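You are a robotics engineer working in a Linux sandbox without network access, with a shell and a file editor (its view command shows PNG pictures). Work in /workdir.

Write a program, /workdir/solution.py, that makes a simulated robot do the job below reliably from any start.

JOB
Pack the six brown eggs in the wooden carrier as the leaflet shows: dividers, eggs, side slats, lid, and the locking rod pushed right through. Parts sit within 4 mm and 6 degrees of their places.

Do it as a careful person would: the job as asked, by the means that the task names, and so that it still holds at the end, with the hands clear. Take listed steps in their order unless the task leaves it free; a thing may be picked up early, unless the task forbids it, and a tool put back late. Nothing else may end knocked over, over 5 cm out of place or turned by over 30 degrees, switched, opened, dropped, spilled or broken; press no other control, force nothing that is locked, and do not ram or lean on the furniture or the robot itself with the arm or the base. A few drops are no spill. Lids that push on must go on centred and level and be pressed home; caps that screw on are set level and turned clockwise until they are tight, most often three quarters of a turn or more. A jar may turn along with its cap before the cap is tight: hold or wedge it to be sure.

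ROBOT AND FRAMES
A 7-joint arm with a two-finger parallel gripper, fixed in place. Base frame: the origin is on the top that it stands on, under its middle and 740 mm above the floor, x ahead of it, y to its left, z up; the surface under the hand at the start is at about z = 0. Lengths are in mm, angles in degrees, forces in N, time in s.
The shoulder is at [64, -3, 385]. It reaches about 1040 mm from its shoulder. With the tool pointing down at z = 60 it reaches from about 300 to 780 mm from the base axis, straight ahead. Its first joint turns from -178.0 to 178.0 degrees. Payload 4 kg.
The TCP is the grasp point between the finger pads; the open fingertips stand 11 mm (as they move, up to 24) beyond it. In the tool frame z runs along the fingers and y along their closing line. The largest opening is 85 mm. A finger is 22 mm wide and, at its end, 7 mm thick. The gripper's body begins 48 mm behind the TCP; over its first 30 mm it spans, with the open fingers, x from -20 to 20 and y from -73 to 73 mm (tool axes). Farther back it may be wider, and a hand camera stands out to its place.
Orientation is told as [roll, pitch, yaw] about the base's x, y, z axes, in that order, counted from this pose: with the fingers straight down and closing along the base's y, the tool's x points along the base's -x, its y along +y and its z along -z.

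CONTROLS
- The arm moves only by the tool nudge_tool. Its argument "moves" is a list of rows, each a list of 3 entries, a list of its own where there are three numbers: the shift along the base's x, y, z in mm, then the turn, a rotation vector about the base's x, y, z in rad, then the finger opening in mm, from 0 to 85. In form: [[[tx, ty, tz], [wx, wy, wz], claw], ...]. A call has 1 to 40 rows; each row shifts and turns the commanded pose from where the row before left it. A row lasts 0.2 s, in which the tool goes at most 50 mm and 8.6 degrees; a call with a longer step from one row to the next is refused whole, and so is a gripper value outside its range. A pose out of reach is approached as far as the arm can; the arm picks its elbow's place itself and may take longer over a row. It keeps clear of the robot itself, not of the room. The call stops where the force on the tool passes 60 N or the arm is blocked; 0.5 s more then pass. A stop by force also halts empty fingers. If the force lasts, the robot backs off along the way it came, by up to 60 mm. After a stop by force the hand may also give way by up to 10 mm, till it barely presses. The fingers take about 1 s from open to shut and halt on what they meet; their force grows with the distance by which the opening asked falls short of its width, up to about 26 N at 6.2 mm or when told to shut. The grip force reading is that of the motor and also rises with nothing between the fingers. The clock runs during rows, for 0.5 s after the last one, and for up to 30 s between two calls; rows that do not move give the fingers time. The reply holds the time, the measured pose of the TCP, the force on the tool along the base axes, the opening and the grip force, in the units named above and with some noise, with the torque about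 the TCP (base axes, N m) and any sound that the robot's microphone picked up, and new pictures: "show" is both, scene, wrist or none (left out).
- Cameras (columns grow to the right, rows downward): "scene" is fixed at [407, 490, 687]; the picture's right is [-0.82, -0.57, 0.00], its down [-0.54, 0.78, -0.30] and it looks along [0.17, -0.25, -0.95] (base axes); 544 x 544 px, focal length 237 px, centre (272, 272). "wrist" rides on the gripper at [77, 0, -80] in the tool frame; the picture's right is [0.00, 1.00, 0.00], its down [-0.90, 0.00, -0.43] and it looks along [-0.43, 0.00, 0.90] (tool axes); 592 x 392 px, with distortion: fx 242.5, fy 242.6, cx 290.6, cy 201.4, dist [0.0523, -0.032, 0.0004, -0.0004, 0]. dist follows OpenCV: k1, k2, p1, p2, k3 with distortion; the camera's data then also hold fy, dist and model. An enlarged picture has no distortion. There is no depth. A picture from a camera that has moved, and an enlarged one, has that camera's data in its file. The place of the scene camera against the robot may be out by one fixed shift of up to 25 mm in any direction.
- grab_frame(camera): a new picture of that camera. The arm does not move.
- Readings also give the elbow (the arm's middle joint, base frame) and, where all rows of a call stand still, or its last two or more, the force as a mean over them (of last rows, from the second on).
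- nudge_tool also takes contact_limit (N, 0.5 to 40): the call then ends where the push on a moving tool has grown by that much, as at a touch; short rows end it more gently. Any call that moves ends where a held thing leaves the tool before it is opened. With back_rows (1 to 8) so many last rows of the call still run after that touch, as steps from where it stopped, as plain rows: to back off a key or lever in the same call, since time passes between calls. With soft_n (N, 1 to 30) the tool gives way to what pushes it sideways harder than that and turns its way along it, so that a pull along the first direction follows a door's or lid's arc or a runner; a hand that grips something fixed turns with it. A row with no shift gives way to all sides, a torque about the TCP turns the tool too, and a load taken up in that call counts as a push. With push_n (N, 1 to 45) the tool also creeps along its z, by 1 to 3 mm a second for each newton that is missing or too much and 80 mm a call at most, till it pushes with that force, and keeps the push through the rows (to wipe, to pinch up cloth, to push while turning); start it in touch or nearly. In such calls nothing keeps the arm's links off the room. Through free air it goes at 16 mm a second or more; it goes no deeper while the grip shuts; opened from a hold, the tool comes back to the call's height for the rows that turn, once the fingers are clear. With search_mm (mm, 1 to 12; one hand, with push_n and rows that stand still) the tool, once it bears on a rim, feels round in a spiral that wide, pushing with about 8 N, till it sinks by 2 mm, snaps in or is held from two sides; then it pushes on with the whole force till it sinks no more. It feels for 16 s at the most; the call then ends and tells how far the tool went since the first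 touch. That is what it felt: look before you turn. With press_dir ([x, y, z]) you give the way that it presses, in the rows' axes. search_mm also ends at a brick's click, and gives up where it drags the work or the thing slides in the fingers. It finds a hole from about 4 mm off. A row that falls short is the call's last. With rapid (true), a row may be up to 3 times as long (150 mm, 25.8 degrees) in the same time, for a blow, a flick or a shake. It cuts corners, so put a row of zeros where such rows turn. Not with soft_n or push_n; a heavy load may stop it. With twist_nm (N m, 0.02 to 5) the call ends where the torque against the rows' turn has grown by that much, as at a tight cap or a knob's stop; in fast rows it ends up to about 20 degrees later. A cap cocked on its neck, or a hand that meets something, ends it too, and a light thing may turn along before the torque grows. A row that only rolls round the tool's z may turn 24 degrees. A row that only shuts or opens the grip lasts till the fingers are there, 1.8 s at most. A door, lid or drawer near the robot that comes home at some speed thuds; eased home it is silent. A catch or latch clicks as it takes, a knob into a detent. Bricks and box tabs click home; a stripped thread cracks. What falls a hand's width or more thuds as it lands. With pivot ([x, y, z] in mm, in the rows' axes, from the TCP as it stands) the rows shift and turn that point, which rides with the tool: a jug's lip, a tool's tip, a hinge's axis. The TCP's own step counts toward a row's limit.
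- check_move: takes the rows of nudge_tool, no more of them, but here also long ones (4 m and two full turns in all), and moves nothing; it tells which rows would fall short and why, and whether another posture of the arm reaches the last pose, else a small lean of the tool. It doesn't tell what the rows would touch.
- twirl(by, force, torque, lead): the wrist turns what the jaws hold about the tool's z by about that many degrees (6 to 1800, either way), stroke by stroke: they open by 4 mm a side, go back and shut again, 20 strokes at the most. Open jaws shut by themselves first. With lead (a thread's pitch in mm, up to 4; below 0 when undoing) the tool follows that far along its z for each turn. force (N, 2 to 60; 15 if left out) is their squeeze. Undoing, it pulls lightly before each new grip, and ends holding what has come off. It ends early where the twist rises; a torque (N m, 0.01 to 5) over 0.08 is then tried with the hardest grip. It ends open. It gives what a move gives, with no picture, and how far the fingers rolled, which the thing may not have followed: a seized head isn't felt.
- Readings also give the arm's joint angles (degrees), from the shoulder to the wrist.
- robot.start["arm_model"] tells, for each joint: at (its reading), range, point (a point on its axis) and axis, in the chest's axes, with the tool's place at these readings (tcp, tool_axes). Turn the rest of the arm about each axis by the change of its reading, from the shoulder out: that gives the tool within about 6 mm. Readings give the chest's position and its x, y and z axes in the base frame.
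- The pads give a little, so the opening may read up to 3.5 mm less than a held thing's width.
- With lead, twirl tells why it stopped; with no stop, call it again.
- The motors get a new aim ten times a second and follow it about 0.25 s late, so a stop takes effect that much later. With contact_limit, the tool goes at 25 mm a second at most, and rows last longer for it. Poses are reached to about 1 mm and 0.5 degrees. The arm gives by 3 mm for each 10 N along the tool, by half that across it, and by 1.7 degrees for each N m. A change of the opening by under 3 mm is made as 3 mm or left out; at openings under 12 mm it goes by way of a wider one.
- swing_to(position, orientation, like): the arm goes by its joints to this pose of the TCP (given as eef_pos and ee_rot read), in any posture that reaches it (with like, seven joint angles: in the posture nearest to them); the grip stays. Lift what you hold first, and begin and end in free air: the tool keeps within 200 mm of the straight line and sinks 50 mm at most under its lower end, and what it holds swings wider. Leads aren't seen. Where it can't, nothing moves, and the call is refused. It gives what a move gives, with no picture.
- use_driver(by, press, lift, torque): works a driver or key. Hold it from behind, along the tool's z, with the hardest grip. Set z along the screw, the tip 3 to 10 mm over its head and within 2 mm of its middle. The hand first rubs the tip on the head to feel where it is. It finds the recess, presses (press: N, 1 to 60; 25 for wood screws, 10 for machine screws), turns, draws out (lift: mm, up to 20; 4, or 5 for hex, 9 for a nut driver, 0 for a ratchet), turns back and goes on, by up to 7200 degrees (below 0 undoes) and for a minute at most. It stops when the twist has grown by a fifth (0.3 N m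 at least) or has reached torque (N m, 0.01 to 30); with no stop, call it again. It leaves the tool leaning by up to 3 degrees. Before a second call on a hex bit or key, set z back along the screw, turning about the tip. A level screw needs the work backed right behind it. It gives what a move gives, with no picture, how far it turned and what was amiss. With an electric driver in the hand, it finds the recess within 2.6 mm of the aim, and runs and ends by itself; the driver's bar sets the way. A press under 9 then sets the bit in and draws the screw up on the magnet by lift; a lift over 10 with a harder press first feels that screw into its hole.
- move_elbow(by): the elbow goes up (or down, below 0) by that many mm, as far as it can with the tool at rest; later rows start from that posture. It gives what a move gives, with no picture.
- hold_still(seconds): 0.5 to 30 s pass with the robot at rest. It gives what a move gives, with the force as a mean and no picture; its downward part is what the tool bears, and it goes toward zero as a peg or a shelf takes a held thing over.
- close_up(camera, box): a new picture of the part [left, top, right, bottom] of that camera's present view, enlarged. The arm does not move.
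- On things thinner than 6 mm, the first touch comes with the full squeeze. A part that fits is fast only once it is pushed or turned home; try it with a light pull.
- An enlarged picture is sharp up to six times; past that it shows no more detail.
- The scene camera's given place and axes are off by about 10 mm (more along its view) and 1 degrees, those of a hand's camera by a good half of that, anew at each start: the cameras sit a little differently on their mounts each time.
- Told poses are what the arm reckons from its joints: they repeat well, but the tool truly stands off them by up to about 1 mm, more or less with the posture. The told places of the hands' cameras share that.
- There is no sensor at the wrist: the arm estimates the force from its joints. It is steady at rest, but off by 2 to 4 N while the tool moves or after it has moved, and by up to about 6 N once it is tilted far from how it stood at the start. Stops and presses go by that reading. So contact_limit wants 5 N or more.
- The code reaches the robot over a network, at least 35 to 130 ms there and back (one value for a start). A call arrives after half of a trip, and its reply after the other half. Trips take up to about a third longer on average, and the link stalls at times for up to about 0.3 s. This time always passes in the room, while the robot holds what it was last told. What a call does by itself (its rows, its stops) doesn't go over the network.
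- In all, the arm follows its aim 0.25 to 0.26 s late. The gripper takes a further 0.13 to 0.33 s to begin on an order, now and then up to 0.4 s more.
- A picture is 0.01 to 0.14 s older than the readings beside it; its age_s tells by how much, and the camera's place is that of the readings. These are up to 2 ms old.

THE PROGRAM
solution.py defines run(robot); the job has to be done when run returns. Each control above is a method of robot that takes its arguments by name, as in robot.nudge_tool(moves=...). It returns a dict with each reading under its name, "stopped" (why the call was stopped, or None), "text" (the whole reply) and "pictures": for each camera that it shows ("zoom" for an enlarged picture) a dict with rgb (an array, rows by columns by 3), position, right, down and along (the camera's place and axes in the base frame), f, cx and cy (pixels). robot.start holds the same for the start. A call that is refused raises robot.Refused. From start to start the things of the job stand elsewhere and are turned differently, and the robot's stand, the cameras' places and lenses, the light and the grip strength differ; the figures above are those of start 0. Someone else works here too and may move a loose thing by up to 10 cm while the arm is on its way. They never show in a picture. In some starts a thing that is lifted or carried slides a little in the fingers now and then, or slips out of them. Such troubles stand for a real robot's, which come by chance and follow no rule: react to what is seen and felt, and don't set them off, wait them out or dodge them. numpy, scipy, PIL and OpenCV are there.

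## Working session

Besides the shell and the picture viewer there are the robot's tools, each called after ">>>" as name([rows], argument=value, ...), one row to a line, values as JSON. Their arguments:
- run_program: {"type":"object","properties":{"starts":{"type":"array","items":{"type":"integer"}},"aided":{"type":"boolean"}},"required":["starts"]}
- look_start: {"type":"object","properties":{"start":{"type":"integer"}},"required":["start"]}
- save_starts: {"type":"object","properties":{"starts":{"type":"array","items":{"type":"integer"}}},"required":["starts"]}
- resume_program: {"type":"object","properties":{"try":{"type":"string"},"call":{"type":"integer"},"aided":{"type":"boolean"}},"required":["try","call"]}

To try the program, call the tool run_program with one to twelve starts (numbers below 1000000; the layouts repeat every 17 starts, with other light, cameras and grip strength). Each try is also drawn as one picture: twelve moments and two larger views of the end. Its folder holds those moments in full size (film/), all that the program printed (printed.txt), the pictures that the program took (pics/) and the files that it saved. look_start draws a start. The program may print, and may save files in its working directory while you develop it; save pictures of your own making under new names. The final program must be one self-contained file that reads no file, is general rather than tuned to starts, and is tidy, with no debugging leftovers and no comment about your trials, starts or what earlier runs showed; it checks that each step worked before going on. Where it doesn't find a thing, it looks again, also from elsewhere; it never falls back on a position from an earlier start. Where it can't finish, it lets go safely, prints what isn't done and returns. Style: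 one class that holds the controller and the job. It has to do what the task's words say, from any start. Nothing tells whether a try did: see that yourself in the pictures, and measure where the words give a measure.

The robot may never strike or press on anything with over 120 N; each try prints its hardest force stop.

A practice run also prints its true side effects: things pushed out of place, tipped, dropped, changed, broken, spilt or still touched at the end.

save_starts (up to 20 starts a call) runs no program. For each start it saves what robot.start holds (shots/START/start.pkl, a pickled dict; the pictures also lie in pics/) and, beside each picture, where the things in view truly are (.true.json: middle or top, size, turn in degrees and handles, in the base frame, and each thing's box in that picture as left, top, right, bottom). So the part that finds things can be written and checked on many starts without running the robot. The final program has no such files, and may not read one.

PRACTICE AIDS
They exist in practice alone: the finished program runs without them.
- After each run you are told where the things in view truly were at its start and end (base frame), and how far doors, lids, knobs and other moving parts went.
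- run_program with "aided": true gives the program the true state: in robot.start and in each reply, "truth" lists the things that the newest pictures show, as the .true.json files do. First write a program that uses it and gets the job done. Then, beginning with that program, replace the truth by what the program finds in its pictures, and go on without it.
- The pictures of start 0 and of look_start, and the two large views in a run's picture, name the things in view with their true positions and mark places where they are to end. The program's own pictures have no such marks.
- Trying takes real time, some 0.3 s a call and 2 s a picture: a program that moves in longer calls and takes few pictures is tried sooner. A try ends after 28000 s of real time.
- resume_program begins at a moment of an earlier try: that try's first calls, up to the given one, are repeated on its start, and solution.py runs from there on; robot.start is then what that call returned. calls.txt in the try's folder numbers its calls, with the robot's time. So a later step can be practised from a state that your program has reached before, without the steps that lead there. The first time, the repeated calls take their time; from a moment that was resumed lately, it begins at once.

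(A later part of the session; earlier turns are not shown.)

```bash
cd /workdir && cat src/2_motion.py src/3_vision.py
```

```text
    # ------------------------------------------------------------------ motion

    def measure_arm(self, start):
        model = start["arm_model"]
        joints = np.array(model["point"]) + start["chest position"]
        self.shoulder = np.array([*joints[0, :2], joints[1, 2]])
        self.hand_length = np.linalg.norm(np.array(model["tcp"]) - model["point"][5])
        self.joint_limits = np.array(model["range"])[:, 1]
        self.links = upper, fore = np.linalg.norm(joints[[3, 5]] - joints[[1, 3]], axis=1)
        folded = np.sqrt(upper ** 2 + fore ** 2 + 2 * upper * fore * np.cos(np.radians(self.joint_limits[3])))
        self.wrist_range = (folded + 10, upper + fore - 14)

    def told_pose(self, position, angles):
        tool = self.pose(position, *angles[::-1])
        tool[:3, :3] = tool[:3, :3] @ READING_ZERO
        return tool

    def read(self, reply):
        self.tool = self.told_pose(reply["eef_pos"], reply["ee_rot"])
        self.width = float(reply["width"])
        self.joints = np.array(reply["joint angles"], float)
        self.stopped = reply["stopped"]

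    def wrist_of(self, tool):
        return tool[:3, 3] - self.hand_length * tool[:3, 2] - self.shoulder

    def bearing_of(self, point):
        return float(np.degrees(np.arctan2(point[1] - self.shoulder[1], point[0] - self.shoulder[0])))

    def arm_coordinates(self, tool):
        """The wrist's bearing and radius, the TCP's height, and the hand's heading, tilt and roll."""
        wrist = self.wrist_of(tool)
        bearing = np.degrees(np.arctan2(wrist[1], wrist[0]))
        heading, pitch, roll = Rotation.from_matrix(tool[:3, :3] @ HAND_DOWN).as_euler("ZYX", degrees=True)
        return np.array([bearing, np.hypot(*wrist[:2]), tool[2, 3],
                         bearing + self.wrap(heading - bearing), -pitch, roll])

    def from_arm_coordinates(self, coordinates):
        bearing, radius, height, *angles = coordinates
        tool = self.hand((0, 0, height), *angles)
        outward = np.array([np.cos(np.radians(bearing)), np.sin(np.radians(bearing))])
        tool[:2, 3] = self.shoulder[:2] + radius * outward + self.hand_length * tool[:2, 2]
        return tool

    def posture(self, tool):
        """The joint angles that give this pose with the elbow up and the wrist least twisted."""
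        wrist, (upper, fore) = self.wrist_of(tool), self.links
        span, bearing = np.linalg.norm(wrist), np.arctan2(wrist[1], wrist[0])
        elbow = np.arccos(np.clip((span ** 2 - upper ** 2 - fore ** 2) / (2 * upper * fore), -1, 1))
        shoulder = np.arccos(wrist[2] / span) - np.arctan2(fore * np.sin(elbow), upper + fore * np.cos(elbow))
        forearm = Rotation.from_euler("ZY", [bearing, shoulder + elbow])
        first, bend, last = (forearm.inv() * Rotation.from_matrix(tool[:3, :3])).as_euler("ZYZ", degrees=True)
        wrists = self.wrap(np.array([(-first, bend, 180 - last), (180 - first, -bend, -last)]))
        strain = np.abs(wrists[:, 0] - self.joints[4] / 3) + 1000 * (np.abs(wrists[:, ::2]).max(1) > 150)
        return np.array([*np.degrees([bearing, shoulder, 0, elbow]), *wrists[strain.argmin()]])

    def reachable(self, tool):
        joints = self.posture(tool)
        within_limits = joints[1] > -2 and (np.abs(joints) < self.joint_limits - (25, 10, 0, 0, 25, 5, 25)).all()
        return within_limits and self.wrist_range[0] < np.linalg.norm(self.wrist_of(tool)) < self.wrist_range[1]

    def free(self, tool, opening, part, room=0.5, floor=0.0):
        """Whether the hand has reach and room at that pose, and on its way in."""
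        return (self.reachable(tool) and self.reachable(self.raised(tool, 35))
                and all(self.clearance(self.backed(tool, by), opening, part, floor) > room for by in (0, 30)))

    def send(self, poses, **options):
        """Commands the poses, a row each. Tells whether the arm went all the way."""
        for first in range(0, len(poses), 40):
            rows = []
            for pose in poses[first:first + 40]:
                # The robot rounds each row, so the rest is carried on to the next.
                shift = (pose[:3, 3] - self.command[:3, 3]).round(1)
                turn = np.radians(self.turn_of(pose @ self.inv(self.command))).round(3)
                rows.append([shift.tolist(), turn.tolist(), float(self.claw)])
                self.command = self.pose(shift) @ self.turned(self.command, np.degrees(turn), self.command[:3, 3])
            self.read(self.robot.nudge_tool(moves=rows, **options))
            if self.stopped or np.linalg.norm(self.tool[:3, 3] - self.command[:3, 3]) > 6:
                self.command = self.tool.copy()
                return False
        return True

    def line(self, start, end, step):
        shift, turn = end[:3, 3] - start[:3, 3], self.turn_of(self.inv(start) @ end)
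        count = int(max(np.linalg.norm(shift) / step, np.linalg.norm(turn) / 6)) + 1
        return [self.pose(shift * share) @ start @ self.twist([0, 0, 0, *(turn * share)])
                for share in np.arange(1, count + 1) / count]

    def arc(self, start, end):
        """Stations on a way round the robot's base, so close that the tool hardly sags between them."""
        first, last = self.arm_coordinates(start), self.arm_coordinates(end)
        poses = [self.from_arm_coordinates(first + share * (last - first)) for share in np.linspace(0, 1, 25)]
        swept = np.abs(np.diff([self.posture(pose)[:6] for pose in poses], axis=0)).max(1).cumsum()
        stations = np.searchsorted(swept, np.linspace(0, swept[-1], int(swept[-1] / 25) + 2)[1:-1])
        return [poses[k + 1] for k in np.unique(stations)] + [end]

    def move(self, target, step=20.0, **options):
        return self.send(self.line(self.command, target, step) + [target], **options)

    def reach(self, target, step=20.0, **options):
        if not self.send(self.line(self.command, target, step) + [target] * 2, **options):
            raise RuntimeError(f"the arm did not get to {target[:3, 3].round()} ({self.stopped})")

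    def swing(self, target):
        """Goes to a pose in free air by the joints, which keeps the elbow up and clear of the room."""
        position = target[:3, 3].round(1)
        angles = Rotation.from_matrix(target[:3, :3] @ READING_ZERO).as_euler("xyz", degrees=True).round(1)
        try:
            self.read(self.robot.swing_to(position=position.tolist(), orientation=angles.tolist(),
                                          like=self.posture(target).tolist()))
        except self.robot.Refused:
            return self.move(target)
        self.command = self.tool.copy() if self.stopped else self.told_pose(position, angles)
        return not self.stopped

    def within_reach(self, tool):
        """The pose, moved toward the robot or away from it as far as the arm's length demands."""
        coordinates = self.arm_coordinates(tool)
        limits = np.square(self.wrist_range) - self.wrist_of(tool)[2] ** 2
        coordinates[1] = np.clip(coordinates[1], *np.sqrt(np.maximum(limits, 0)))
        return self.from_arm_coordinates(coordinates)

    def overhead(self, tool, height):
        """The pose raised to at least that height, or more if the hand lies on its side."""
        rise = height + 80 * max(0.0, 2 * abs(tool[2, 1]) - 1) - tool[2, 3]
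        return self.within_reach(self.raised(tool, rise)) if rise > 1 else tool

    def travel(self, target, height=TRAVEL_Z):
        """Goes up to at least that height, across, and down to the target."""
        start, end = self.overhead(self.command, height), self.overhead(target, height)
        if not ((start is self.command or self.move(start)) and all(map(self.swing, self.arc(start, end)))):
            raise RuntimeError(f"the arm was stopped on its way ({self.stopped})")
        if end is not target:
            self.reach(target)

    def grip(self, opening):
        self.claw = opening
        self.send([self.command] * 3)

    def settle(self, target, points, tolerance, tries=14):
        """Approaches the target anew until points that ride with the tool are where they should be.

        The tolerance is in mm along the hand's heading, across it, and upward.
        """
        axes = self.pose(yaw=self.yaw_of(target))[:3, :3]
        wanted = self.apply(target, points)
        aim = target
        self.move(aim, 10)
        for attempt in range(tries):
            error = (self.apply(self.tool, points) - wanted) @ axes / tolerance
            if np.abs(error).max() < 1 + 0.04 * attempt:
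                break
            turn = self.turn_of(self.inv(self.tool) @ target)
            askew = np.abs(error - error.mean(0)).max() > 0.6
            shift = -axes @ (error.mean(0) * tolerance)
            aim = self.pose(0.35 * shift) @ aim @ self.twist([0, 0, 0, *(0.35 * turn * askew)])
            side = (-1) ** attempt * (1.2 + 0.13 * (attempt % 5))
            away = self.pose((side, side, 1.3)) @ aim @ self.twist([0, 0, 0, 0, 0, 0.7 * side * askew])
            self.send([away, aim, aim])
        return (self.apply(self.tool, points) - wanted) @ axes

    # ---------------------------------------------------------------- pictures

    @staticmethod
    def told_camera(picture):
        out = np.eye(4)
        axes = np.column_stack([picture["right"], picture["down"], picture["along"]])
        out[:3, :3] = Rotation.from_matrix(axes).as_matrix()
        out[:3, 3] = picture["position"]
        return out

    def camera_of(self, shot):
        return shot.told @ self.camera_fix[shot.camera]

    def project(self, shot, points):
        """Pixels and depths of points of the base frame."""
        local = self.apply(self.inv(self.camera_of(shot)), points)
        depth = np.maximum(local[..., 2:], 1.0)
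        return shot.f * local[..., :2] / depth + shot.centre, depth[..., 0]

    def shoot(self, points=None, camera="wrist"):
        """A picture, enlarged as far as it still shows these points."""
        view = self.views[camera]
        size = np.array(view["rgb"].shape[1::-1], float)
        middle, half = size / 2, size / 2
        told = self.tool @ self.mount if camera == "wrist" else self.told_camera(view)
        if points is not None:
            local = self.apply(self.inv(told @ self.camera_fix[camera]), points)
            pixels = view["f"] * local[:, :2] / np.maximum(local[:, 2:], 10) + (view["cx"], view["cy"])
            low, high = np.clip(pixels.min(0) - 12, 0, size), np.clip(pixels.max(0) + 12, 0, size)
            half = size / 2 * np.clip(((high - low) / size).max(), 1 / 6, 1)
            middle = np.clip((low + high) / 2, half, size - half)
        box = [int(round(value)) for value in (*(middle - half), *(middle + half))]
        picture = self.robot.close_up(camera=camera, box=box)["pictures"]["zoom"]
        if self.held:
            self.held.pose = self.tool @ self.held.in_hand
        return SimpleNamespace(camera=camera, rgb=np.asarray(picture["rgb"]), f=picture["f"], smooth={},
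                               centre=np.array([picture["cx"], picture["cy"]]) - 0.5,
                               told=told, tool=self.tool, opening=self.width)

    def in_picture(self, shot, points):
        pixels, depth = self.project(shot, points)
        return (depth > 15) & (pixels > 3).all(1) & (pixels < np.array(shot.rgb.shape[1::-1]) - 4).all(1)

    def unhidden(self, shot, points, without=None):
        """Which points lie in the picture with neither the hand nor another known thing before them."""
        seen = self.in_picture(shot, points)
        hand = self.hand_boxes(shot.opening)
        solids = [(shot.tool, hand[hand[:, 0, 1] < 60] if shot.camera == "wrist" else hand, 1.5)]
        solids += [(thing.pose, self.shapes[thing.kind].boxes, -0.3) for thing in self.things if thing is not without]
        eye = self.camera_of(shot)[:3, 3]
        for pose, boxes, margin in solids:
            back = self.inv(pose)
            seen[seen] = ~self.behind(boxes, self.apply(back, points[seen]), self.apply(back, eye), margin)
        return seen

    def visible_edges(self, thing, pose, shot):
        edges = self.outline(thing.kind, (self.inv(pose) @ self.camera_of(shot))[:3, 3])
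        return edges[self.unhidden(shot, self.apply(pose, edges[:, :3]), thing)]

    @staticmethod
    def greenness(colours):
        return 400 * (colours[..., 1:2] - colours[..., :1]) / (colours[..., 1:2] + colours[..., :1] + 40)

    def scan_edges(self, kind, edges, pose, shot, span):
        """Measures the contrast across each edge, for span mm to both sides of where it should be.

        The slopes tell how the edges move in the picture with the pose and with the thing's thickness.
        """
        points = edges[:, :3]
        pixels, depth = self.project(shot, self.apply(pose, points))
        along = self.project(shot, self.apply(pose, points + 0.1 * edges[:, 3:]))[0] - pixels
        length = np.linalg.norm(along, axis=1) + 1e-9
        along /= length[:, None]
        normal = along[:, ::-1] * (1, -1)
        scale = shot.f / depth
        step = np.maximum(span * scale, 3.0) / 12
        blur = max(0.7, round(float(np.median(step)) * 1.4) / 2)
        if blur not in shot.smooth:
            shot.smooth[blur] = cv2.GaussianBlur(shot.rgb.astype(np.float32), (0, 0), blur)
        across = (step[:, None] * np.arange(-13, 14))[:, :, None] * normal[:, None]
        colours = 0
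        for aside in (-1.3 * blur, 0, 1.3 * blur):
            grid = ((pixels + aside * along)[:, None] + across).astype(np.float32)
            colours += cv2.remap(shot.smooth[blur], grid, None, cv2.INTER_CUBIC, borderMode=cv2.BORDER_REPLICATE) / 3
        if kind in GREEN:
            tones = self.greenness(colours)
            nearby = maximum_filter1d(tones[:, 1:-1, 0], 2 * int(3 * blur / np.median(step)) + 3)
            gain = np.clip(nearby / 15, 0, 1)
        else:
            tones, gain = colours, 160 / (colours[:, 1:-1].max(2) + 40)
        contrast = gain * np.linalg.norm(tones[:, 2:] - tones[:, :-2], axis=2)
        contrast *= ((length > 0.03 * scale) * np.hypot(blur, 1) / step)[:, None]
        moved = [self.apply(self.twist(0.01 * unit), points) for unit in np.eye(6)]
        moved.append(points + np.sign(points) * (0, 0.01, 0))
        slopes = [((self.project(shot, self.apply(pose, each))[0] - pixels) * normal).sum(1) / 0.01 for each in moved]
        return SimpleNamespace(points=points, pixels=pixels, normal=normal, scale=scale, step=step,
                               contrast=contrast, light=colours.sum(2), slopes=np.column_stack(slopes))

    @staticmethod
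    def nearest_edges(scan):
        """For each scan line its likeliest edge: offset in pixels, weight, and how far the light falls there.

        Blur makes the bright side of an edge look larger, in proportion to that fall.
        """
        contrast = scan.contrast
        inner = contrast[:, 1:-1]
        peaks = (inner >= contrast[:, 2:]) & (inner > contrast[:, :-2])
        score = peaks * inner * np.exp(-0.5 * (np.arange(-11, 12) / 7) ** 2)
        best, row = score.argmax(1) + 1, np.arange(len(contrast))
        before, peak, after = contrast[row, best - 1], contrast[row, best], contrast[row, best + 1]
        between = 0.5 * (before - after) / np.minimum(before - 2 * peak + after, -1e-6)
        aside = np.ceil(2 / scan.step).astype(int)
        near, far = (scan.light[row, np.clip(best + 1 + side * aside, 0, 26)] for side in (-1, 1))
        offset = (best - 12 + np.clip(between, -0.5, 0.5)) * scan.step
        return offset, np.clip(peak / 45, 0, 1) * peaks.any(1), (near - far) / (near + far + 5)

    @staticmethod
    def joined(scans):
        return SimpleNamespace(**{key: np.concatenate([vars(scan)[key] for scan in scans]) for key in vars(scans[0])})

    @staticmethod
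    def best_trial(scan, spread, span):
        """Of many small changes of pose, the one that lays the edges on the most contrast."""
        sway = np.abs(scan.slopes[:, :6] / scan.scale[:, None])
        limit = np.minimum(spread, 0.8 * span / (np.percentile(sway, 97, axis=0) + 1e-6))
        rows = np.arange(0, len(scan.step), len(scan.step) // 700 + 1)
        worth = scan.contrast / (scan.contrast + 40)

        def best(trials):
            columns = np.rint(trials * limit @ (scan.slopes / scan.step[:, None])[rows, :6].T).astype(int)
            return trials[(worth[rows, np.clip(columns + 12, 0, 24)].sum(1) - (trials ** 2).sum(1)).argmax()]

        cloud = np.random.default_rng(0).uniform(-1, 1, (2000, 6))
        cloud[0] = 0
        trial = best(cloud)
        for size in (0.5, 0.25):
            trial = best(np.clip(trial + size * cloud[:500], -1, 1))
            for unit in np.eye(6):
                trial = best(np.clip(trial + np.linspace(-2, 2, 81)[:, None] * unit, -1, 1))
        return trial

    def fit(self, thing, shots, spread, span):
        """Fits a thing's edges to the pictures, starting from its present pose.

        spread tells how far it may be off along and about its own axes, and span how far (mm) an
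        edge may be from its place. Gives the pose and the share of the edges that were found.
        """
        pose, spread = thing.pose, np.array(spread, float)
        stages = [(span * 0.55 ** k, True) for k in range(8) if span * 0.55 ** k > 1.6]
        support = 0.0
        for stage, (reach, coarse) in enumerate(stages + [(1.6, False), (1.0, False), (0.7, False)]):
            if stage <= len(stages):
                edges = [(self.visible_edges(thing, pose, shot), shot) for shot in shots]
            scans = [self.scan_edges(thing.kind, rows, pose, shot, reach) for rows, shot in edges if len(rows) > 5]
            if not scans:
                return thing.pose, 0.0
            scan = self.joined(scans)
            if coarse:
                pose = pose @ self.twist(self.best_trial(scan, spread * 0.6 ** stage, reach))
                continue
            offset, weight, fall = self.nearest_edges(scan)
            offset -= self.bloom * fall
            noise = np.hypot(0.35, 0.2 * reach * scan.scale)
            # The thickness and each picture's place are left a little free, so that they do not bend the pose.
            slopes = np.hstack([scan.slopes, block_diag(*[each.normal * each.scale[:, None] for each in scans])])
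            freedom = np.array([*spread, 0.2, *np.repeat([0.05] + [0.3] * (len(scans) - 1), 2)])
            gone, change = np.zeros((2, len(freedom)))
            gone[:6] = self.difference(thing.pose, pose)
            for slack in (3, 2, 1.5, 1, 1):
                miss = (offset - slopes @ change) / noise
                trust = (0.15 * weight ** 2 / noise ** 2 / (1 + (miss / slack) ** 2))[:, None] * slopes
                change = np.linalg.solve(trust.T @ slopes + np.diag(freedom ** -2),
                                         trust.T @ offset - gone / freedom ** 2)
            pose = pose @ self.twist(change[:6])
            support = float(np.mean((np.abs(miss) < 2.2) & (weight > 0.25)))
        return pose, support

    def apparent_carrier(self, shot):
        """Where the carrier seems to stand in the picture of a camera that is not calibrated yet, and the support."""
        self.forget([self.carrier])
        yaws = self.yaw_of(self.carrier.pose) + np.arange(-3, 4, 1.5)
        rests = [(height, 0, 0) for height in range(40, 89, 8)]
        found = self.search("carrier", shot, rests, self.middle_of(self.carrier), 100, yaws)
        seeming = self.thing("carrier", found[0][1] if found else self.carrier.pose)
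        for span in (6, 4, 2):
            seeming.pose, support = self.fit(seeming, [shot], (15, 15, 15, 1, 1, 1.5), span)
        self.things.append(self.carrier)
        return seeming.pose, support

    def calibrate(self, shots):
        """Finds how the hand camera truly sits, from several views of the carrier. Tells whether they all agree."""
        matches = []
        for shot in shots:
            pose, support = self.apparent_carrier(shot)
            if support > 0.5:
                scan = self.scan_edges("carrier", self.visible_edges(self.carrier, pose, shot), pose, shot, 1.0)
                matches.append((shot, scan, *self.nearest_edges(scan)))
        if len(matches) < len(shots) - 1:
            return False

        def misses(values):
            self.camera_fix["wrist"] = self.twist(values[:6])
            out = [values / freedom]
            for (shot, scan, offset, weight, fall), arm_error in zip(matches, values[13:].reshape(-1, 3)):
                points = self.apply(self.carrier.pose @ self.twist(values[6:12]), scan.points) + arm_error
                miss = ((self.project(shot, points)[0] - scan.pixels) * scan.normal).sum(1) - offset + values[12] * fall
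                miss *= weight / np.hypot(0.3, 0.15 * scan.scale)
                out.append(0.3 * miss / (1 + miss ** 2) ** 0.25)
            return np.concatenate(out)

        freedom = np.array([8, 8, 8, 1, 1, 1, 20, 20, 0.3, 0.03, 0.03, 5, 1] + [0.3] * 3 * len(matches))
        values = least_squares(misses, np.zeros(len(freedom))).x
        self.camera_fix["wrist"] = self.twist(values[:6])
        self.carrier.pose = self.carrier.pose @ self.twist(values[6:12])
        self.bloom = values[12]
        return all(self.fit(self.carrier, [shot], (0.5, 0.5, 0.5, 0.1, 0.1, 0.2), 1.6)[1] > 0.5 for shot, *_ in matches)

    def calibrate_scene(self):
        """Finds how the scene camera truly sits, from its view of the carrier. Tells whether it saw it."""
        for margin in (55, 15):
            shot = self.scene_shot(self.carrier, margin)
            pose, support = self.apparent_carrier(shot)
            self.camera_fix["scene"] = self.inv(shot.told) @ self.carrier.pose @ self.inv(pose) @ self.camera_of(shot)
        return support > 0.55

    def scene_shot(self, thing, margin=10):
        corners = self.corners_of(thing)
        return self.shoot(np.vstack([corners - margin, corners + margin]), "scene")

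    def viewpoint(self, point, heading, distance, tilt=25.0):
        """A pose within reach from which the hand camera looks at the point, as near as may be to that asked."""
        options = sorted(((turn, lean, roll) for turn in (0, -30, 30, -60, 60, 180) for lean in range(-40, 41, 8)
                          for roll in range(-32, 33, 8)), key=lambda o: abs(o[0]) / 2 + abs(o[1]) + 1.3 * abs(o[2]))
        for turn, lean, roll in options:
            tool = self.hand((0, 0, 0), heading + turn, tilt + lean, roll)
            tool[:3, 3] = point - self.apply(tool @ self.mount, (0, -0.08 * distance, distance))
            if self.reachable(tool) and self.clearance(tool, self.width, self.held) > 15:
                return tool
        raise RuntimeError(f"no view of {np.round(point)} is within reach")

    def look_at(self, thing, heading, distance, tilt=25.0, aside=0.0):
        point = self.middle_of(thing) + aside * self.pose(yaw=heading)[:3, 1]
        self.travel(self.viewpoint(point, heading, distance, tilt))
        return self.shoot(self.corners_of(thing))
```

```bash
cd /workdir && cat src/4_find.py
```

```text
    # ----------------------------------------------------------------- finding

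    def colour_map(self, kind, colours):
        """How well each pixel has the colour of that kind: green, or yellower than the table."""
        green = np.clip(self.greenness(colours)[..., 0] / 15, 0, 1)
        if kind in GREEN:
            return green
        yellow = (colours[..., 1] - colours[..., 2]) / (colours[..., 1] + colours[..., 2] + 40)
        return (1 - green) * np.clip((yellow - np.clip(np.percentile(yellow, 40), 0.07, 0.13)) / 0.05 - 0.4, 0, 1)

    def sample(self, shot, image, points):
        """The image's values where the shot shows these points."""
        columns, rows = np.clip(np.rint(self.project(shot, points)[0]), 0, np.array(image.shape[::-1]) - 1).astype(int).T
        return image[rows, columns]

    def edge_mask(self, shot, things, width):
        """Which pixels lie within width (mm) of an edge of these things."""
        mask = np.zeros(shot.rgb.shape[:2], np.uint8)
        for thing in things:
            edges = self.visible_edges(thing, thing.pose, shot)
            pixels, depths = self.project(shot, self.apply(thing.pose, edges[:, None, :3] + [[-1], [1]] * edges[:, None, 3:]))
            for ends, depth in zip(np.rint(pixels).astype(int).tolist(), depths[:, 0]):
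                cv2.line(mask, *ends, 1, int(2 * width * shot.f / depth) + 1)
        return mask > 0

    def edge_maps(self, kind, shot, reach):
        """For each of twelve directions, how clear an edge of no known thing lies near each pixel; then, what is red."""
        colours = cv2.GaussianBlur(shot.rgb.astype(np.float32), (0, 0), 0.9)
        down, right = np.gradient(self.greenness(colours) if kind in GREEN else 160 * np.log(colours + 40), axis=(0, 1))
        steep = np.sqrt((down ** 2 + right ** 2).sum(2)) + 1e-6
        worth = steep / (steep + 8) * (0.3 + 0.7 * maximum_filter(self.colour_map(kind, colours), 5))
        worth[self.edge_mask(shot, self.things, 2)] = 0
        facing = [np.linalg.norm(np.cos(angle) * down - np.sin(angle) * right, axis=2) / steep
                  for angle in np.arange(12) * np.pi / 12]
        maps = np.array([cv2.blur(maximum_filter(worth * each ** 24, 2 * reach + 1), (3, 3)) for each in facing])
        red = np.clip(-self.greenness(colours)[..., 0] / 50 - 2.2, 0, 1)
        maps = np.array([*(maps - 0.5 * maps.mean(0)), red], np.float32)
        return np.pad(maps, ((0, 0), (1, 1), (1, 1)), constant_values=0.15)

    def match(self, kind, shot, maps, pose, shifts):
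        """How well the outline lies on edges when the pose is moved by each of the shifts."""
        camera = self.camera_of(shot)
        edges = self.outline(kind, (self.inv(pose) @ camera)[:3, 3], 240)
        edges = edges[np.linspace(0, len(edges) - 1, 90).astype(int)]
        points = self.apply(pose, edges[:, :3])
        along = self.project(shot, points + edges[:, 3:] @ pose[:3, :3].T)[0] - self.project(shot, points)[0]
        layer = np.rint(np.arctan2(along[:, 1], along[:, 0]) * 12 / np.pi).astype(int) % 12
        if kind == "rod":
            points[::6], layer[::6] = self.apply(pose, np.linspace((-111, 0, 0), (-95, 0, 0), 15)), 12
        x, y, z = (self.apply(self.inv(camera), points).T[:, None].astype(np.float32)
                   + (shifts @ camera[:3, :3]).T[:, :, None].astype(np.float32))
        zoom = float(shot.f) / np.maximum(z, 1)
        columns = np.clip(x * zoom + float(shot.centre[0] + 1.5), 0, maps.shape[2] - 1).astype(np.int32)
        rows = np.clip(y * zoom + float(shot.centre[1] + 1.5), 0, maps.shape[1] - 1).astype(np.int32)
        # Edges of a rare direction, such as a plate's ends, count for more.
        weight = np.bincount(layer)[layer] ** -0.3
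        return maps.take((layer * maps.shape[1] + rows) * maps.shape[2] + columns) @ weight / weight.sum()

    def search(self, kind, shot, rests, around, radius, yaws=None):
        """The likeliest poses of a kind within radius of a point, as (score, pose), the best first."""
        maps = self.edge_maps(kind, shot, int(2.5 * shot.f / self.project(shot, around)[1] + 0.8))
        middle, size = self.shapes[kind].middle, np.array(shot.rgb.shape[1::-1])
        shifts = np.mgrid[-48:50:4, -48:50:4, 0:1].reshape(3, -1).T
        steps = np.arange(50 - radius, radius, 100)
        if yaws is None:
            yaws = np.arange(0, 360 if kind == "rod" else 180, 20 if kind == "egg" else 3)
        found = []
        for (height, pitch, roll), x, y in product(rests, around[0] + steps, around[1] + steps):
            columns, rows = np.clip(self.project(shot, shifts + (x, y, height))[0] + 1, 0, size + 1).astype(int).T
            if maps[:, rows, columns].max() < 0.35:
                continue
            best = []
            for yaw in yaws[:1] if kind == "egg" and not pitch else yaws:
                pose = self.pose((x, y, height), yaw, pitch, roll) @ self.pose(-middle)
                scores = self.match(kind, shot, maps, pose, shifts)
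                for _ in range(4 if kind == "egg" else 2):
                    peak = shifts[scores.argmax()]
                    best.append((scores.max(), self.pose(peak) @ pose))
                    scores[np.abs(shifts - peak).max(1) < 25] = 0
            found += self.distinct(kind, best, 4)
        return self.distinct(kind, found, 12)

    def distinct(self, kind, found, count):
        """The best of these (score, pose), leaving out those that lie as a better one does."""
        kept = []
        for score, pose in sorted(found, key=lambda each: -each[0]):
            middle = (*self.shapes[kind].middle, 1)
            if all(np.linalg.norm((pose - other) @ middle) > 25 or pose[:3, 2] @ other[:3, 2] < 0.8 for _, other in kept):
                kept.append((score, pose))
                if len(kept) == count:
                    break
        return kept

    def view_of(self, point, radius, distance, tilt, turn=0.0, aside=0.0):
        """A picture of all that lies within radius of a point."""
        frame = self.pose(point, self.bearing_of(point) + turn)
        tool = self.viewpoint(self.apply(frame, (0, aside, 0)), self.yaw_of(frame), distance, tilt)
        self.travel(tool, max(TRAVEL_Z, tool[2, 3] - 80))
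        return self.shoot(self.circle(point, radius, 2)[:, :3])

    def survey(self, turn):
        """Pictures of the whole table from high above, each with the point at its middle."""
        tiles = []
        for radius, bearings in ((690, (35, 10, -15, -40)), (460, (-55, -20, 15)), (240, (5, -50))):
            for bearing in bearings:
                point = self.apply(self.pose((*self.shoulder[:2], 20), bearing + turn / 2), (radius + 2 * turn, 0, 0))
                tiles.append((self.view_of(point, 175, 480, 10, turn), point))
        return tiles

    def polish(self, kind, pose, shots, maps, fallen):
        """Tries the poses that look much alike in the first picture against them all."""
        ray = self.apply(pose, self.shapes[kind].middle) - self.camera_of(shots[0])[:3, 3] if fallen else np.eye(3)[2]
        grid = np.mgrid[-6:7:3, -6:7:3, -24:25:4] if fallen else np.mgrid[-24:25:3, -24:25:3, 0:1]
        shifts = grid.reshape(3, -1).T @ np.array([(1, 0, 0), (0, 1, 0), ray / ray[2]])
        rounds = [product(range(-36, 37, 9), range(-40, 41, 20), [0]), product((0, -4, 4), (0, -8, 8), (0, -2, 2))]
        for turns in rounds if fallen else [product([0], [0], (0, -1.5, 1.5, -3, 3))]:
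            axes = np.array([np.cross(ray, pose[:3, 0]), pose[:3, 0], ray])
            axes /= np.linalg.norm(axes, axis=1)[:, None]
            best = []
            for turn in turns:
                trial = self.turned(pose, turn @ axes, self.apply(pose, self.shapes[kind].middle))
                scores = sum(self.match(kind, shot, each, trial, shifts) for shot, each in zip(shots, maps))
                best.append((scores.max(), self.pose(shifts[scores.argmax()]) @ trial))
            pose = max(best, key=lambda each: each[0])[1]
        return pose

    def inspect(self, kind, point, rests):
        """Looks at a place from three sides, and notes the things of that kind that the pictures bear out."""
        if not self.held:
            self.grip(OPEN)
        shots = [self.view_of(point, 135, 340, tilt, 0, aside) for tilt, aside in ((30, 0), (10, -100), (10, 100))]
        maps, fallen = [self.edge_maps(kind, shot, 3) for shot in shots], len(rests) > 1
        poses = [self.polish(kind, pose, shots, maps, fallen) for _, pose in self.search(kind, shots[0], rests, point, 150)]
        spread = (5, 5, 0.5 if self.carrier else 12, 0.05, 0.05, 3)
        if fallen:
            poses += [self.upended(kind, pose) for pose in poses if kind in DIVIDERS or kind == "egg" and pose[2, 2] < 0.6]
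            spread = (4, 4, 4, 25, 25, 0.01) if kind == "egg" else (4, 4, 4, 10, 4, 4)
        self.note([(kind, pose) for pose in poses], shots, spread)
        for rack in self.loose("rack") if kind == "rack" else ():
            slots = [(plate, rack.pose @ self.pose((0, y, 10))) for plate in PLATES for y in range(-80, 81, 40)]
            self.note(slots, shots, (10, 1, 0.3, 10, 0.05, 1))

    def upended(self, kind, pose):
        return pose @ self.pose(2 * self.shapes[kind].middle, 0, 180)

    def evidence(self, thing, shots):
        """How well the pictures bear out a thing, from 0 to 1: by an outline of its own, and by its colour inside."""
        body = self.apply(thing.pose, self.shapes[thing.kind].body)
        if self.carrier and min(body[:, 2].min(), self.gap(body, thing)) < -1.5:
            return 0.0
        found, inside, expected = [], [], 0
        for shot in shots:
            edges = self.outline(thing.kind, (self.inv(thing.pose) @ self.camera_of(shot))[:3, 3], rim=True)
            expected += len(edges)
            points = self.apply(thing.pose, edges[:, :3])
            others = self.edge_mask(shot, [other for other in self.things if other is not thing], 1.3)
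            edges = edges[self.unhidden(shot, points, thing) & ~self.sample(shot, others, points)]
            if len(edges):
                scan = self.scan_edges(thing.kind, edges, thing.pose, shot, 1.5)
                offset, weight, fall = self.nearest_edges(scan)
                found += list((np.abs(offset - self.bloom * fall) < 0.6 + 0.5 * scan.scale) * np.minimum(weight / 0.6, 1))
            colours = cv2.GaussianBlur(shot.rgb.astype(np.float32), (0, 0), 0.9)
            worth = self.colour_map(thing.kind, colours)
            if thing.kind in DIVIDERS:
                rough = maximum_filter(np.hypot(*np.gradient(np.log(colours.sum(2) + 120))), 5) > 0.06
                worth = worth * (~rough | self.edge_mask(shot, [thing], 4))
            inside += list(self.sample(shot, worth, body[self.unhidden(shot, body, thing)]))
        return sum(found) / max(len(found), 0.35 * expected) * sum(inside) / (len(inside) + 1)

    def note(self, guesses, shots, spread):
        """Fits each guess (kind, pose) to the pictures, and adds the best ones to the known things."""
        found = []
        for kind, pose in guesses:
            thing = self.thing(kind, pose)
            for span in (1.3 * max(spread[:3]), 3):
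                thing.pose = self.fit(thing, shots, spread, span)[0]
            # A short divider also fits the middle of a long one, so length decides a close match.
            found.append((self.evidence(thing, shots) * (1 + self.shapes[kind].high[0] / 100), thing))
        for _, thing in sorted(found, key=lambda each: -each[0]):
            if self.missing(thing.kind) and self.evidence(thing, shots) > LEAST_EVIDENCE[thing.kind]:
                self.things.append(thing)

    def loose(self, kind):
        return [thing for thing in self.things if thing.kind == kind and thing.seat is None]

    def missing(self, kind):
        return sum(thing.kind == kind for thing in self.things) < COUNTS[kind]

    def forget(self, things):
        self.things = [thing for thing in self.things if all(thing is not other for other in things)]

    def follow_leads(self, kind, tiles, rests):
        """Inspects the places that look most like that kind in these pictures, until none of it is missing."""
        if self.missing(kind):
            found = [each for shot, point in tiles for each in self.search(kind, shot, rests, point, 300)]
            visited = [self.middle_of(thing) for thing in self.loose(kind)]
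            for _, pose in self.distinct(kind, found, COUNTS[kind] + 3):
                point = self.apply(pose, self.shapes[kind].middle)
                if self.missing(kind) and all(np.linalg.norm(point - other) > 30 for other in visited):
                    self.inspect(kind, point, rests)
                    visited += [point] + [self.middle_of(thing) for thing in self.loose(kind)]

    def find(self, kind, last_seen=()):
        """The unpacked thing of a kind to take next: one that lies in the carrier, else the nearest upright one.

        What is missing is sought where it was last seen, then all over the table.
        """
        rests = RESTS[kind] if last_seen else RESTS[kind][:1]
        for index, point in enumerate(last_seen):
            if self.missing(kind) and all(np.linalg.norm(point - other) > 30 for other in last_seen[:index]):
                self.inspect(kind, point, rests)
        for turn in (0, 30, -30):
            if not self.missing(kind) or turn and self.loose(kind) and not last_seen:
                break
            if turn or last_seen or not self.tiles:
                self.tiles = self.survey(turn)
            if kind in PLATES:
                self.follow_leads("rack", self.tiles, RESTS["rack"])
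            self.follow_leads(kind, self.tiles, RESTS[kind] if turn else rests)
        if not self.loose(kind):
            raise RuntimeError(f"no {NAMES[kind]} was found")
        return min(self.loose(kind), key=lambda thing: (not self.in_carrier(thing), self.lean_of(thing.pose) > 20,
                                                        np.linalg.norm(thing.pose[:2, 3] - self.shoulder[:2])))

    def in_carrier(self, thing):
        return bool(self.carrier) and (abs(self.apply(self.inv(self.carrier.pose), self.middle_of(thing))[:2]) < (95, 70)).all()
```

```bash
cd /workdir && sed -n 1,330p src/5_job.py
```

```text
    # ---------------------------------------------------------------- handling

    def refine(self, thing, shots, spread, span, least=0.45):
        """Fits a thing to the pictures and keeps the result if enough of its edges were found."""
        pose, support = self.fit(thing, shots, spread, span)
        if support >= least:
            thing.pose = pose
        return support >= least

    def set_carrier(self, pose):
        self.carrier.pose = pose
        for thing in self.things:
            if thing.seat is not None:
                thing.pose = pose @ thing.seat

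    def see_carrier(self, shots, play=4):
        seen = self.refine(self.carrier, shots, (play, play, 0.3, 0.03, 0.03, play / 5), 1.5 * play)
        self.set_carrier(self.pose((*self.carrier.pose[:2, 3], 0), self.yaw_of(self.carrier.pose)))
        return seen

    def study_carrier(self):
        """Finds the carrier, with its x pointing away from the robot, and calibrates both cameras on it."""
        sides = [(-45, 330, 5, 0), (-135, 260, -5, 0), (-90, 240, 15, 120), (-90, 240, 15, -120),
                 (45, 260, 0, 0), (0, 200, 15, 0)]
        last_seen = []
        for attempt in range(4):
            self.carrier = self.find("carrier", last_seen)
            bearing = self.bearing_of(self.carrier.pose[:3, 3])
            yaw = bearing + self.wrap(self.yaw_of(self.carrier.pose) - bearing, 180)
            self.set_carrier(self.pose((*self.carrier.pose[:2, 3], 0), yaw))
            if self.calibrate([self.look_at(self.carrier, yaw + turn, *view) for turn, *view in sides]):
                self.travel(self.from_arm_coordinates((bearing - 25 * attempt, 300, 340, bearing, 0, 0)))
                if self.calibrate_scene() and self.see_carrier([self.look_at(self.carrier, yaw, 250)], 1):
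                    return
            last_seen = [self.middle_of(self.carrier)]
            self.forget([self.carrier])
            self.carrier, self.camera_fix = None, {"wrist": np.eye(4), "scene": np.eye(4)}
        raise RuntimeError("the cameras could not be calibrated on the carrier")

    def find_carrier(self):
        """Finds the carrier again after it has been moved; by its lid, once that is on."""
        packed = [self.carrier] + [thing for thing in self.things if thing.seat is not None]
        mark = next((thing for thing in packed if thing.kind == "lid"), self.carrier)
        self.forget(packed)
        try:
            found = self.find(mark.kind, [self.middle_of(mark)])
        finally:
            self.things += packed
        self.forget([found])
        yaw = self.yaw_of(self.carrier.pose)
        yaw += self.wrap(self.yaw_of(found.pose) - yaw, 180)
        self.set_carrier(self.pose((*found.pose[:2, 3], 0), yaw))

    def resting_spread(self, part, play):
        """The spread for a part that may have been pushed about on what it rests on."""
        upright = np.abs(part.pose[2, :3]) > 0.7
        return (*np.where(upright, 0.5, play), *np.where(upright, play / 2, 0.1))

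    def approach(self, part, grasp, opening, spread=None):
        """Comes near a part in two stages, measuring it at each. grasp is the tool's pose in the part's frame."""
        self.grip(opening)
        for above, go in ((100, self.travel), (20, self.reach)):
            tool = self.backed(part.pose @ grasp, 30)
            go(self.within_reach(self.raised(tool, above)))
            if not self.refine(part, [self.shoot(self.corners_of(part))], spread or self.resting_spread(part, 4), 2 + above / 16):
                raise RuntimeError("it is no longer where it was")

    def take(self, part, tool, thickness):
        """Comes down on a part from just above it and grips it."""
        opening = self.claw
        self.settle(self.backed(tool, 22), [(0, 0, 42)], (1, 0.4, 0.8))
        if self.move(self.backed(self.command, -22), 8, contact_limit=10):
            if part.kind == "egg" or self.lean_of(part.pose) > 45:
                self.settle(tool, [(0, 0, 20)], (0.8, 0.3, 0.5))
        elif np.linalg.norm((self.tool - tool)[:3, 3]) > 2.5 or not self.move(self.backed(self.command, 0.5)):
            raise RuntimeError("the fingers met something on their way to it")
        self.grip(max(0.0, thickness - 9))
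        if not max(2.0, thickness - 4.5) < self.width < 1.15 * thickness + 2:
            self.grip(opening)
            raise RuntimeError("the fingers missed it")
        part.in_hand, part.origin, self.held = self.inv(self.tool) @ part.pose, part.pose, part
        self.square_held()

    def holding(self):
        return self.held is not None and self.width > self.claw + 1.5

    def square_held(self):
        """The pads centre what they hold, and lay its faces along their own."""
        part = self.held
        if part.kind != "egg":
            across = part.in_hand[:3, np.abs(part.in_hand[1, :3]).argmax()]
            part.in_hand = self.turned(part.in_hand, self.turn_between(across, (0, np.sign(across[1]), 0)), (0, 0, 15))
        part.in_hand[1, 3] -= self.apply(part.in_hand, self.shapes[part.kind].middle)[1]

    def lift(self, by):
        self.reach(self.raised(self.command, by), 8)

    def let_go(self, opening):
        if self.held:
            self.held.pose = self.tool @ self.held.in_hand
        self.held = None
        self.grip(opening)
        self.move(self.backed(self.command, 40), 10)

    def farthest_shift(self, part, pose):
        corners = self.shapes[part.kind].corners
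        return np.linalg.norm(self.apply(pose, corners) - self.apply(part.pose, corners), axis=1).max()

    def edge_on(self, tool):
        """Whether the scene camera lies in the plane of the finger pads, and so cannot see a plate slide."""
        ray = tool[:3, 3] - self.views["scene"]["position"]
        return self.held.kind in PLATES and abs(ray @ tool[:3, 1]) < 0.22 * np.linalg.norm(ray)

    def see_held(self, zoom):
        """Measures the carrier and the held part anew. Tells whether either has moved."""
        part = self.held
        if not self.holding():
            raise RuntimeError("it has slipped from the fingers")
        self.square_held()
        shots = [self.shoot(self.apply(self.tool @ part.in_hand, zoom)),
                 self.shoot(self.corners_of(self.carrier), "scene" if part.kind == "rod" else "wrist"),
                 self.scene_shot(part)]
        if not self.see_carrier(shots):
            self.find_carrier()
            return True
        before = part.pose
        if not self.edge_on(self.tool):
            across = np.abs(part.in_hand[1, :3]) > 0.7
            spread = (3, 1, 3, 8, 8, 0.01) if part.kind == "egg" else (*np.where(across, 0.3, 12), *np.where(across, 10, 0.05))
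            unmoved = self.fit(part, shots, (0.5, 0.5, 0.5, 0.2, 0.2, 0.2), 1.6)[1]
            pose, support = self.fit(part, shots, spread, 1.3 * max(spread[:3]))
            if max(support, unmoved) < 0.4:
                raise RuntimeError("it is not to be seen in the hand")
            if part.kind in ("egg", "rod") or self.farthest_shift(part, pose) > 2.5 and support > unmoved:
                part.pose = pose
        if part.kind in PLATES:
            self.refine(part, shots[:2], (4, 0.3, 0.05, 0.02, 0.02, 0.02), 5, 0.3)
        elif part.kind == "lid":
            self.refine(part, shots[:2], (1, 1, 0.5, 0.5, 0.5, 0.3), 3, 0.3)
        part.in_hand = self.inv(self.tool) @ part.pose
        return self.farthest_shift(part, before) > (5 if part.kind == "egg" else 2.5)

    def over(self, seat, by=0.0):
        """The tool pose that holds the part so far above a seat in the carrier."""
        return self.raised(self.carrier.pose @ seat @ self.inv(self.held.in_hand), by)

    def bring(self, seat, by, zoom):
        """Carries the held part to hover above its seat, until it is seen to lie still in the fingers."""
        for _ in range(6):
            if np.linalg.norm((self.over(seat, by) - self.tool)[:3, 3]) > 40 or self.edge_on(self.tool):
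                high = self.overhead(self.over(seat), TRAVEL_Z)
                turns = [self.turned(high, (0, 0, turn), high[:3, 3]) for turn in (0, 25, -25, 45, -45)]
                shown = next((tool for tool in turns if self.reachable(tool) and not self.edge_on(tool)), turns[0])
                self.travel(shown)
                if self.see_held(zoom):
                    continue
                if shown is not turns[0]:
                    self.travel(high)
            seated = self.over(seat, 3)
            if not self.reachable(seated) or self.clearance(seated, self.width, self.held) < 0.5:
                raise RuntimeError("it lies too far askew in the fingers")
            self.reach(self.over(seat, by), contact_limit=10)
            if not self.see_held(zoom):
                return
        raise RuntimeError("it keeps sliding in the fingers")

    def is_seated(self, part, seat):
        """Whether a part lies in its seat, either way round."""
        place = self.carrier.pose @ seat
        if part.kind == "egg":
            return np.linalg.norm((part.pose - place)[:3, 3]) < 3.5 and self.lean_of(part.pose) < 5
        return min(self.farthest_shift(part, place @ self.pose(yaw=turn)) for turn in (0, 180)) < 4

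    def check_seated(self, part, seat):
        """Looks whether a part that has been let go lies in its seat."""
        shots = [self.look_at(self.carrier, self.yaw_of(self.tool), 250), self.scene_shot(self.carrier)]
        self.see_carrier(shots)
        part.pose = self.carrier.pose @ seat
        if not self.refine(part, shots, (3, 3, 3, 1, 1, 1), 4) or not self.is_seated(part, seat):
            raise RuntimeError("it is not in its place")

    # ------------------------------------------------------------------ plates

    def plate_grasps(self, plate, seat):
        """The grips on a plate's upper edge that leave room for the hand at its seat, the best first."""
        tilt, offset = PLATES[plate.kind]
        half, _, height = self.shapes[plate.kind].high
        options = sorted(product(range(-21, 31, 3), range(-54, 55, 6)), key=lambda o: abs(o[0] - 1) + abs(o[1]) * 2)
        grasps = [self.backed(self.hand((offset + shift, 0, height - 17), 0, tilt + lean), self.tip_length(4))
                  for lean, shift in options if abs(offset + shift) < half - 12]
        return [grasp for grasp in grasps if self.free(self.carrier.pose @ seat @ grasp, 5, plate)]

    def plate_hold(self, plate, pose, grasps):
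        """The first of the grips that can be had on a plate at that pose, with the pose turned to suit it; else None."""
        holds = ((pose @ self.pose(yaw=turn), grasp) for grasp in grasps for turn in (0, 180))
        return next((hold for hold in holds if pose[2, 2] > -0.1 and self.free(hold[0] @ hold[1], 24, plate, 1.5)), None)

    def drag(self, plate):
        """Draws a fallen plate toward free room, with the fingertips pressing lightly on it."""
        shape, yaw = self.shapes[plate.kind], self.yaw_of(plate.pose)
        above = self.apply(self.raised(plate.pose, 6), shape.body)
        shifts = [14 * self.pose(yaw=yaw + turn)[:3, 0] for turn in (90, -90, 45, -45, 135, -135, 0, 180)]
        shift = max(shifts, key=lambda each: sum(min(self.gap(above + k * each, plate), 6) for k in (0.5, 1, 1.5, 2)))
        tools = (self.backed(self.hand(self.apply(plate.pose, shape.middle + (along, 0, 0)), yaw + turn), self.tip_length(20))
                 for along, turn in product((0, 15, -15, 30, -30), (90, -90, 0, 180)))
        tool = next((each for each in tools if self.free(self.raised(each, 3), 20, plate, -1)), None)
        if tool is not None:
            self.grip(20)
            self.travel(self.raised(tool, 30))
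            self.move(tool, 2, contact_limit=6)
            self.move(self.pose(shift) @ self.command, 1.5, push_n=7)
            self.move(self.raised(self.command, 40))

    def lay_on_post(self, plate, grasps):
        """Lays a fallen plate on top of a post of the carrier, where the fingers can get at its faces."""
        middle = self.shapes[plate.kind].middle
        side = self.bearing_of(self.carrier.pose[:3, 3]) - self.yaw_of(self.carrier.pose)
        rests = [self.pose((x, 0, POST_Z + 2.2), side + turn, 0, 90) @ self.pose(-middle)
                 for turn in (-25, -10, -40, 5, -55) for x in (90, -90)]
        places = [along for along in (0, 15, -15, 30, -30, 45, -45, 70, -70) if abs(along) < self.shapes[plate.kind].high[0] - 9]
        rests = [rest for rest in rests if self.plate_hold(plate, self.carrier.pose @ rest, grasps)]
        for depth, along, roll, heading, turn, rest in product((7, 1.2), places, (90, -90, 180, 0), (0, 180),
                                                               (0, 180), rests):
            thickness = 2 * middle[2] if roll % 180 else 4.5
            grasp = self.pose(middle, roll=roll) @ self.backed(self.hand((along, 0, -depth), heading), self.tip_length(thickness))
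            seat = rest @ self.pose(yaw=turn)
            if all(self.free(pose @ grasp, thickness + 8, plate, 0) for pose in (plate.pose, self.carrier.pose @ seat)):
                break
        else:
            self.drag(plate)
            raise RuntimeError("it lay where the fingers could not get at it")
        self.approach(plate, grasp, thickness + 8)
        self.take(plate, plate.pose @ grasp, thickness)
        self.lift(40)
        self.bring(seat, 10, self.shapes[plate.kind].corners)
        self.settle(self.over(seat, 3), [self.apply(plate.in_hand, middle)], (0.7, 0.7, 0.7))
        self.move(self.raised(self.command, -3), 1, contact_limit=8)
        self.let_go(thickness + 8)
        plate.pose = self.carrier.pose @ seat
        if not self.refine(plate, [self.look_at(plate, self.yaw_of(self.tool), 220)], self.resting_spread(plate, 6), 8):
            raise RuntimeError("it did not stay on the post")

    def place_plate(self, plate, seat):
        half, _, height = self.shapes[plate.kind].high
        if plate.kind == "slat" and self.lean_of(plate.pose) > 90:
            plate.pose = plate.pose @ self.pose((0, 0, height), roll=180)
        grasps = self.plate_grasps(plate, seat)
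        hold = self.plate_hold(plate, plate.pose, grasps)
        if hold is None:
            self.lay_on_post(plate, grasps)
            hold = self.plate_hold(plate, plate.pose, grasps)
        if hold is None:
            raise RuntimeError("it is out of reach")
        plate.pose, grasp = hold
        self.approach(plate, grasp, 24)
        self.take(plate, plate.pose @ grasp, 4.5)
        self.reach(self.pose(25 * plate.pose[2, 2] * plate.pose[:3, 2] + (0, 0, 15)) @ self.command, 8)
        zoom = [(25, 0, height), (half + 8, 0, height), (half + 8, 0, -10)]
        mouth = (END_WALL_Z if plate.kind == "slat" else CELL_WALL_Z) - seat[2, 3]
        for attempt in range(4):
            self.bring(seat, mouth + 8, zoom)
            if plate.kind == "slat":
                entered = self.enter_slat(seat, 0.4 + 0.45 * attempt) and not self.see_held(zoom)
                bottom = self.over(seat, -1)
            else:
                self.settle(self.over(seat, mouth + 2), self.apply(plate.in_hand, [(-half, 0, 0), (half, 0, 0)]), (0.4, 0.3, 1))
                entered, bottom = True, self.raised(self.command, -mouth - 3.5)
            if entered:
                self.move(bottom, 3, contact_limit=10)
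                if self.tool[2, 3] < self.over(seat, 5)[2, 3]:
                    self.let_go(14)
                    return self.check_seated(plate, seat)
            self.lift(max(0, self.over(seat, mouth + 18)[2, 3] - self.command[2, 3]))
        raise RuntimeError("it does not go into its slots")

    def enter_slat(self, seat, sweep):
        """Eases the slat's square ends into their grooves: first the end that the camera sees, then the other."""
        def entering(depth, along, across, turn):
            end = self.pose((90 + along, across, END_WALL_Z - CELL_WALL_Z - depth), turn, 2)
            return self.over(seat @ end @ self.pose((-90, 0, 0)))

        start = entering(-2, -1.5, 0, 0)
        self.settle(start, self.apply(self.held.in_hand, [(-90, 0, 0), (90, 0, 0)]), (0.6, 0.4, 1))
        way = [entering(k / 7 - 1, -1.5, sweep * np.sin(k * np.pi / 4), 0) for k in range(37)]
        way += [entering(4.5 + k / 8, 0.5 + 0.7 * sweep * np.sin(k * np.pi / 11), 0, 0.8 * sweep * np.sin(k * np.pi / 5))
                for k in range(51)]
        return self.send(way + self.line(way[-1], entering(13, 0, 0, 0), 1), contact_limit=14)

    # -------------------------------------------------------------------- eggs

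    def egg_grasp(self, egg, heading, tilt, roll=0.0):
        """The tool pose for a grip above the egg's waist, so that the fingertips stay over the walls of its cell."""
        height = 7.6 + 7 * np.sin(np.radians(abs(tilt))) + 18 * np.sin(np.radians(abs(roll)))
        tool = self.hand(self.apply(egg.pose, (0, 0, height)), heading, tilt, roll)
        return tool @ self.pose((tilt / 6, 0, -self.tip_length(41)))

    def upright_egg(self, egg, heading):
        """Sets the egg's x, which is free, to face that heading."""
        level = self.pose(egg.pose[:3, 3], heading)
        egg.pose = self.turned(level, self.turn_between((0, 0, 1), egg.pose[:3, 2]), level[:3, 3])

    def place_egg(self, egg, seat):
        cell = (self.carrier.pose @ seat)[:3, 3]
        if np.linalg.norm(egg.pose[:3, 3] - cell) > 8 or self.lean_of(egg.pose) > 25:
            self.fetch_egg(egg, seat)
        for attempt in range(8):
            if not self.held:
                self.regrip_egg(egg)
            self.seat_egg(seat)
            released = egg.pose
            seen = self.refine(egg, [self.shoot(self.corners_of(egg)), self.scene_shot(egg)], (3, 3, 1, 12, 12, 0.01), 5)
            if not seen or self.lean_of(egg.pose) > 25:
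                raise RuntimeError("it did not stay upright in its cell")
            # An egg that is let go beside the middle of its cup rolls there: the next is aimed that way.
            rolled = (egg.pose - released)[:3, 2] @ self.carrier.pose[:3, :2]
            self.egg_trim = np.clip(self.egg_trim + 6 * np.clip(rolled, -0.06, 0.06), -1, 1)
            if self.lean_of(egg.pose) < 2.2 + attempt / 3:
                return
        if not self.is_seated(egg, seat):
            raise RuntimeError("it keeps leaning in its cell")

    def on_board(self, egg):
        return self.lean_of(egg.pose) < 10 and not self.in_carrier(egg)

    def study_egg(self, egg):
        """Looks closely at an egg from two sides, which also tells its point from its blunt end."""
        shots = [self.look_at(egg, self.bearing_of(egg.pose[:3, 3]), 220, 20, aside) for aside in (-90, 90)]
        fits = []
        for egg.pose in (egg.pose, self.upended("egg", egg.pose)):
            for span in (10, 4):
```

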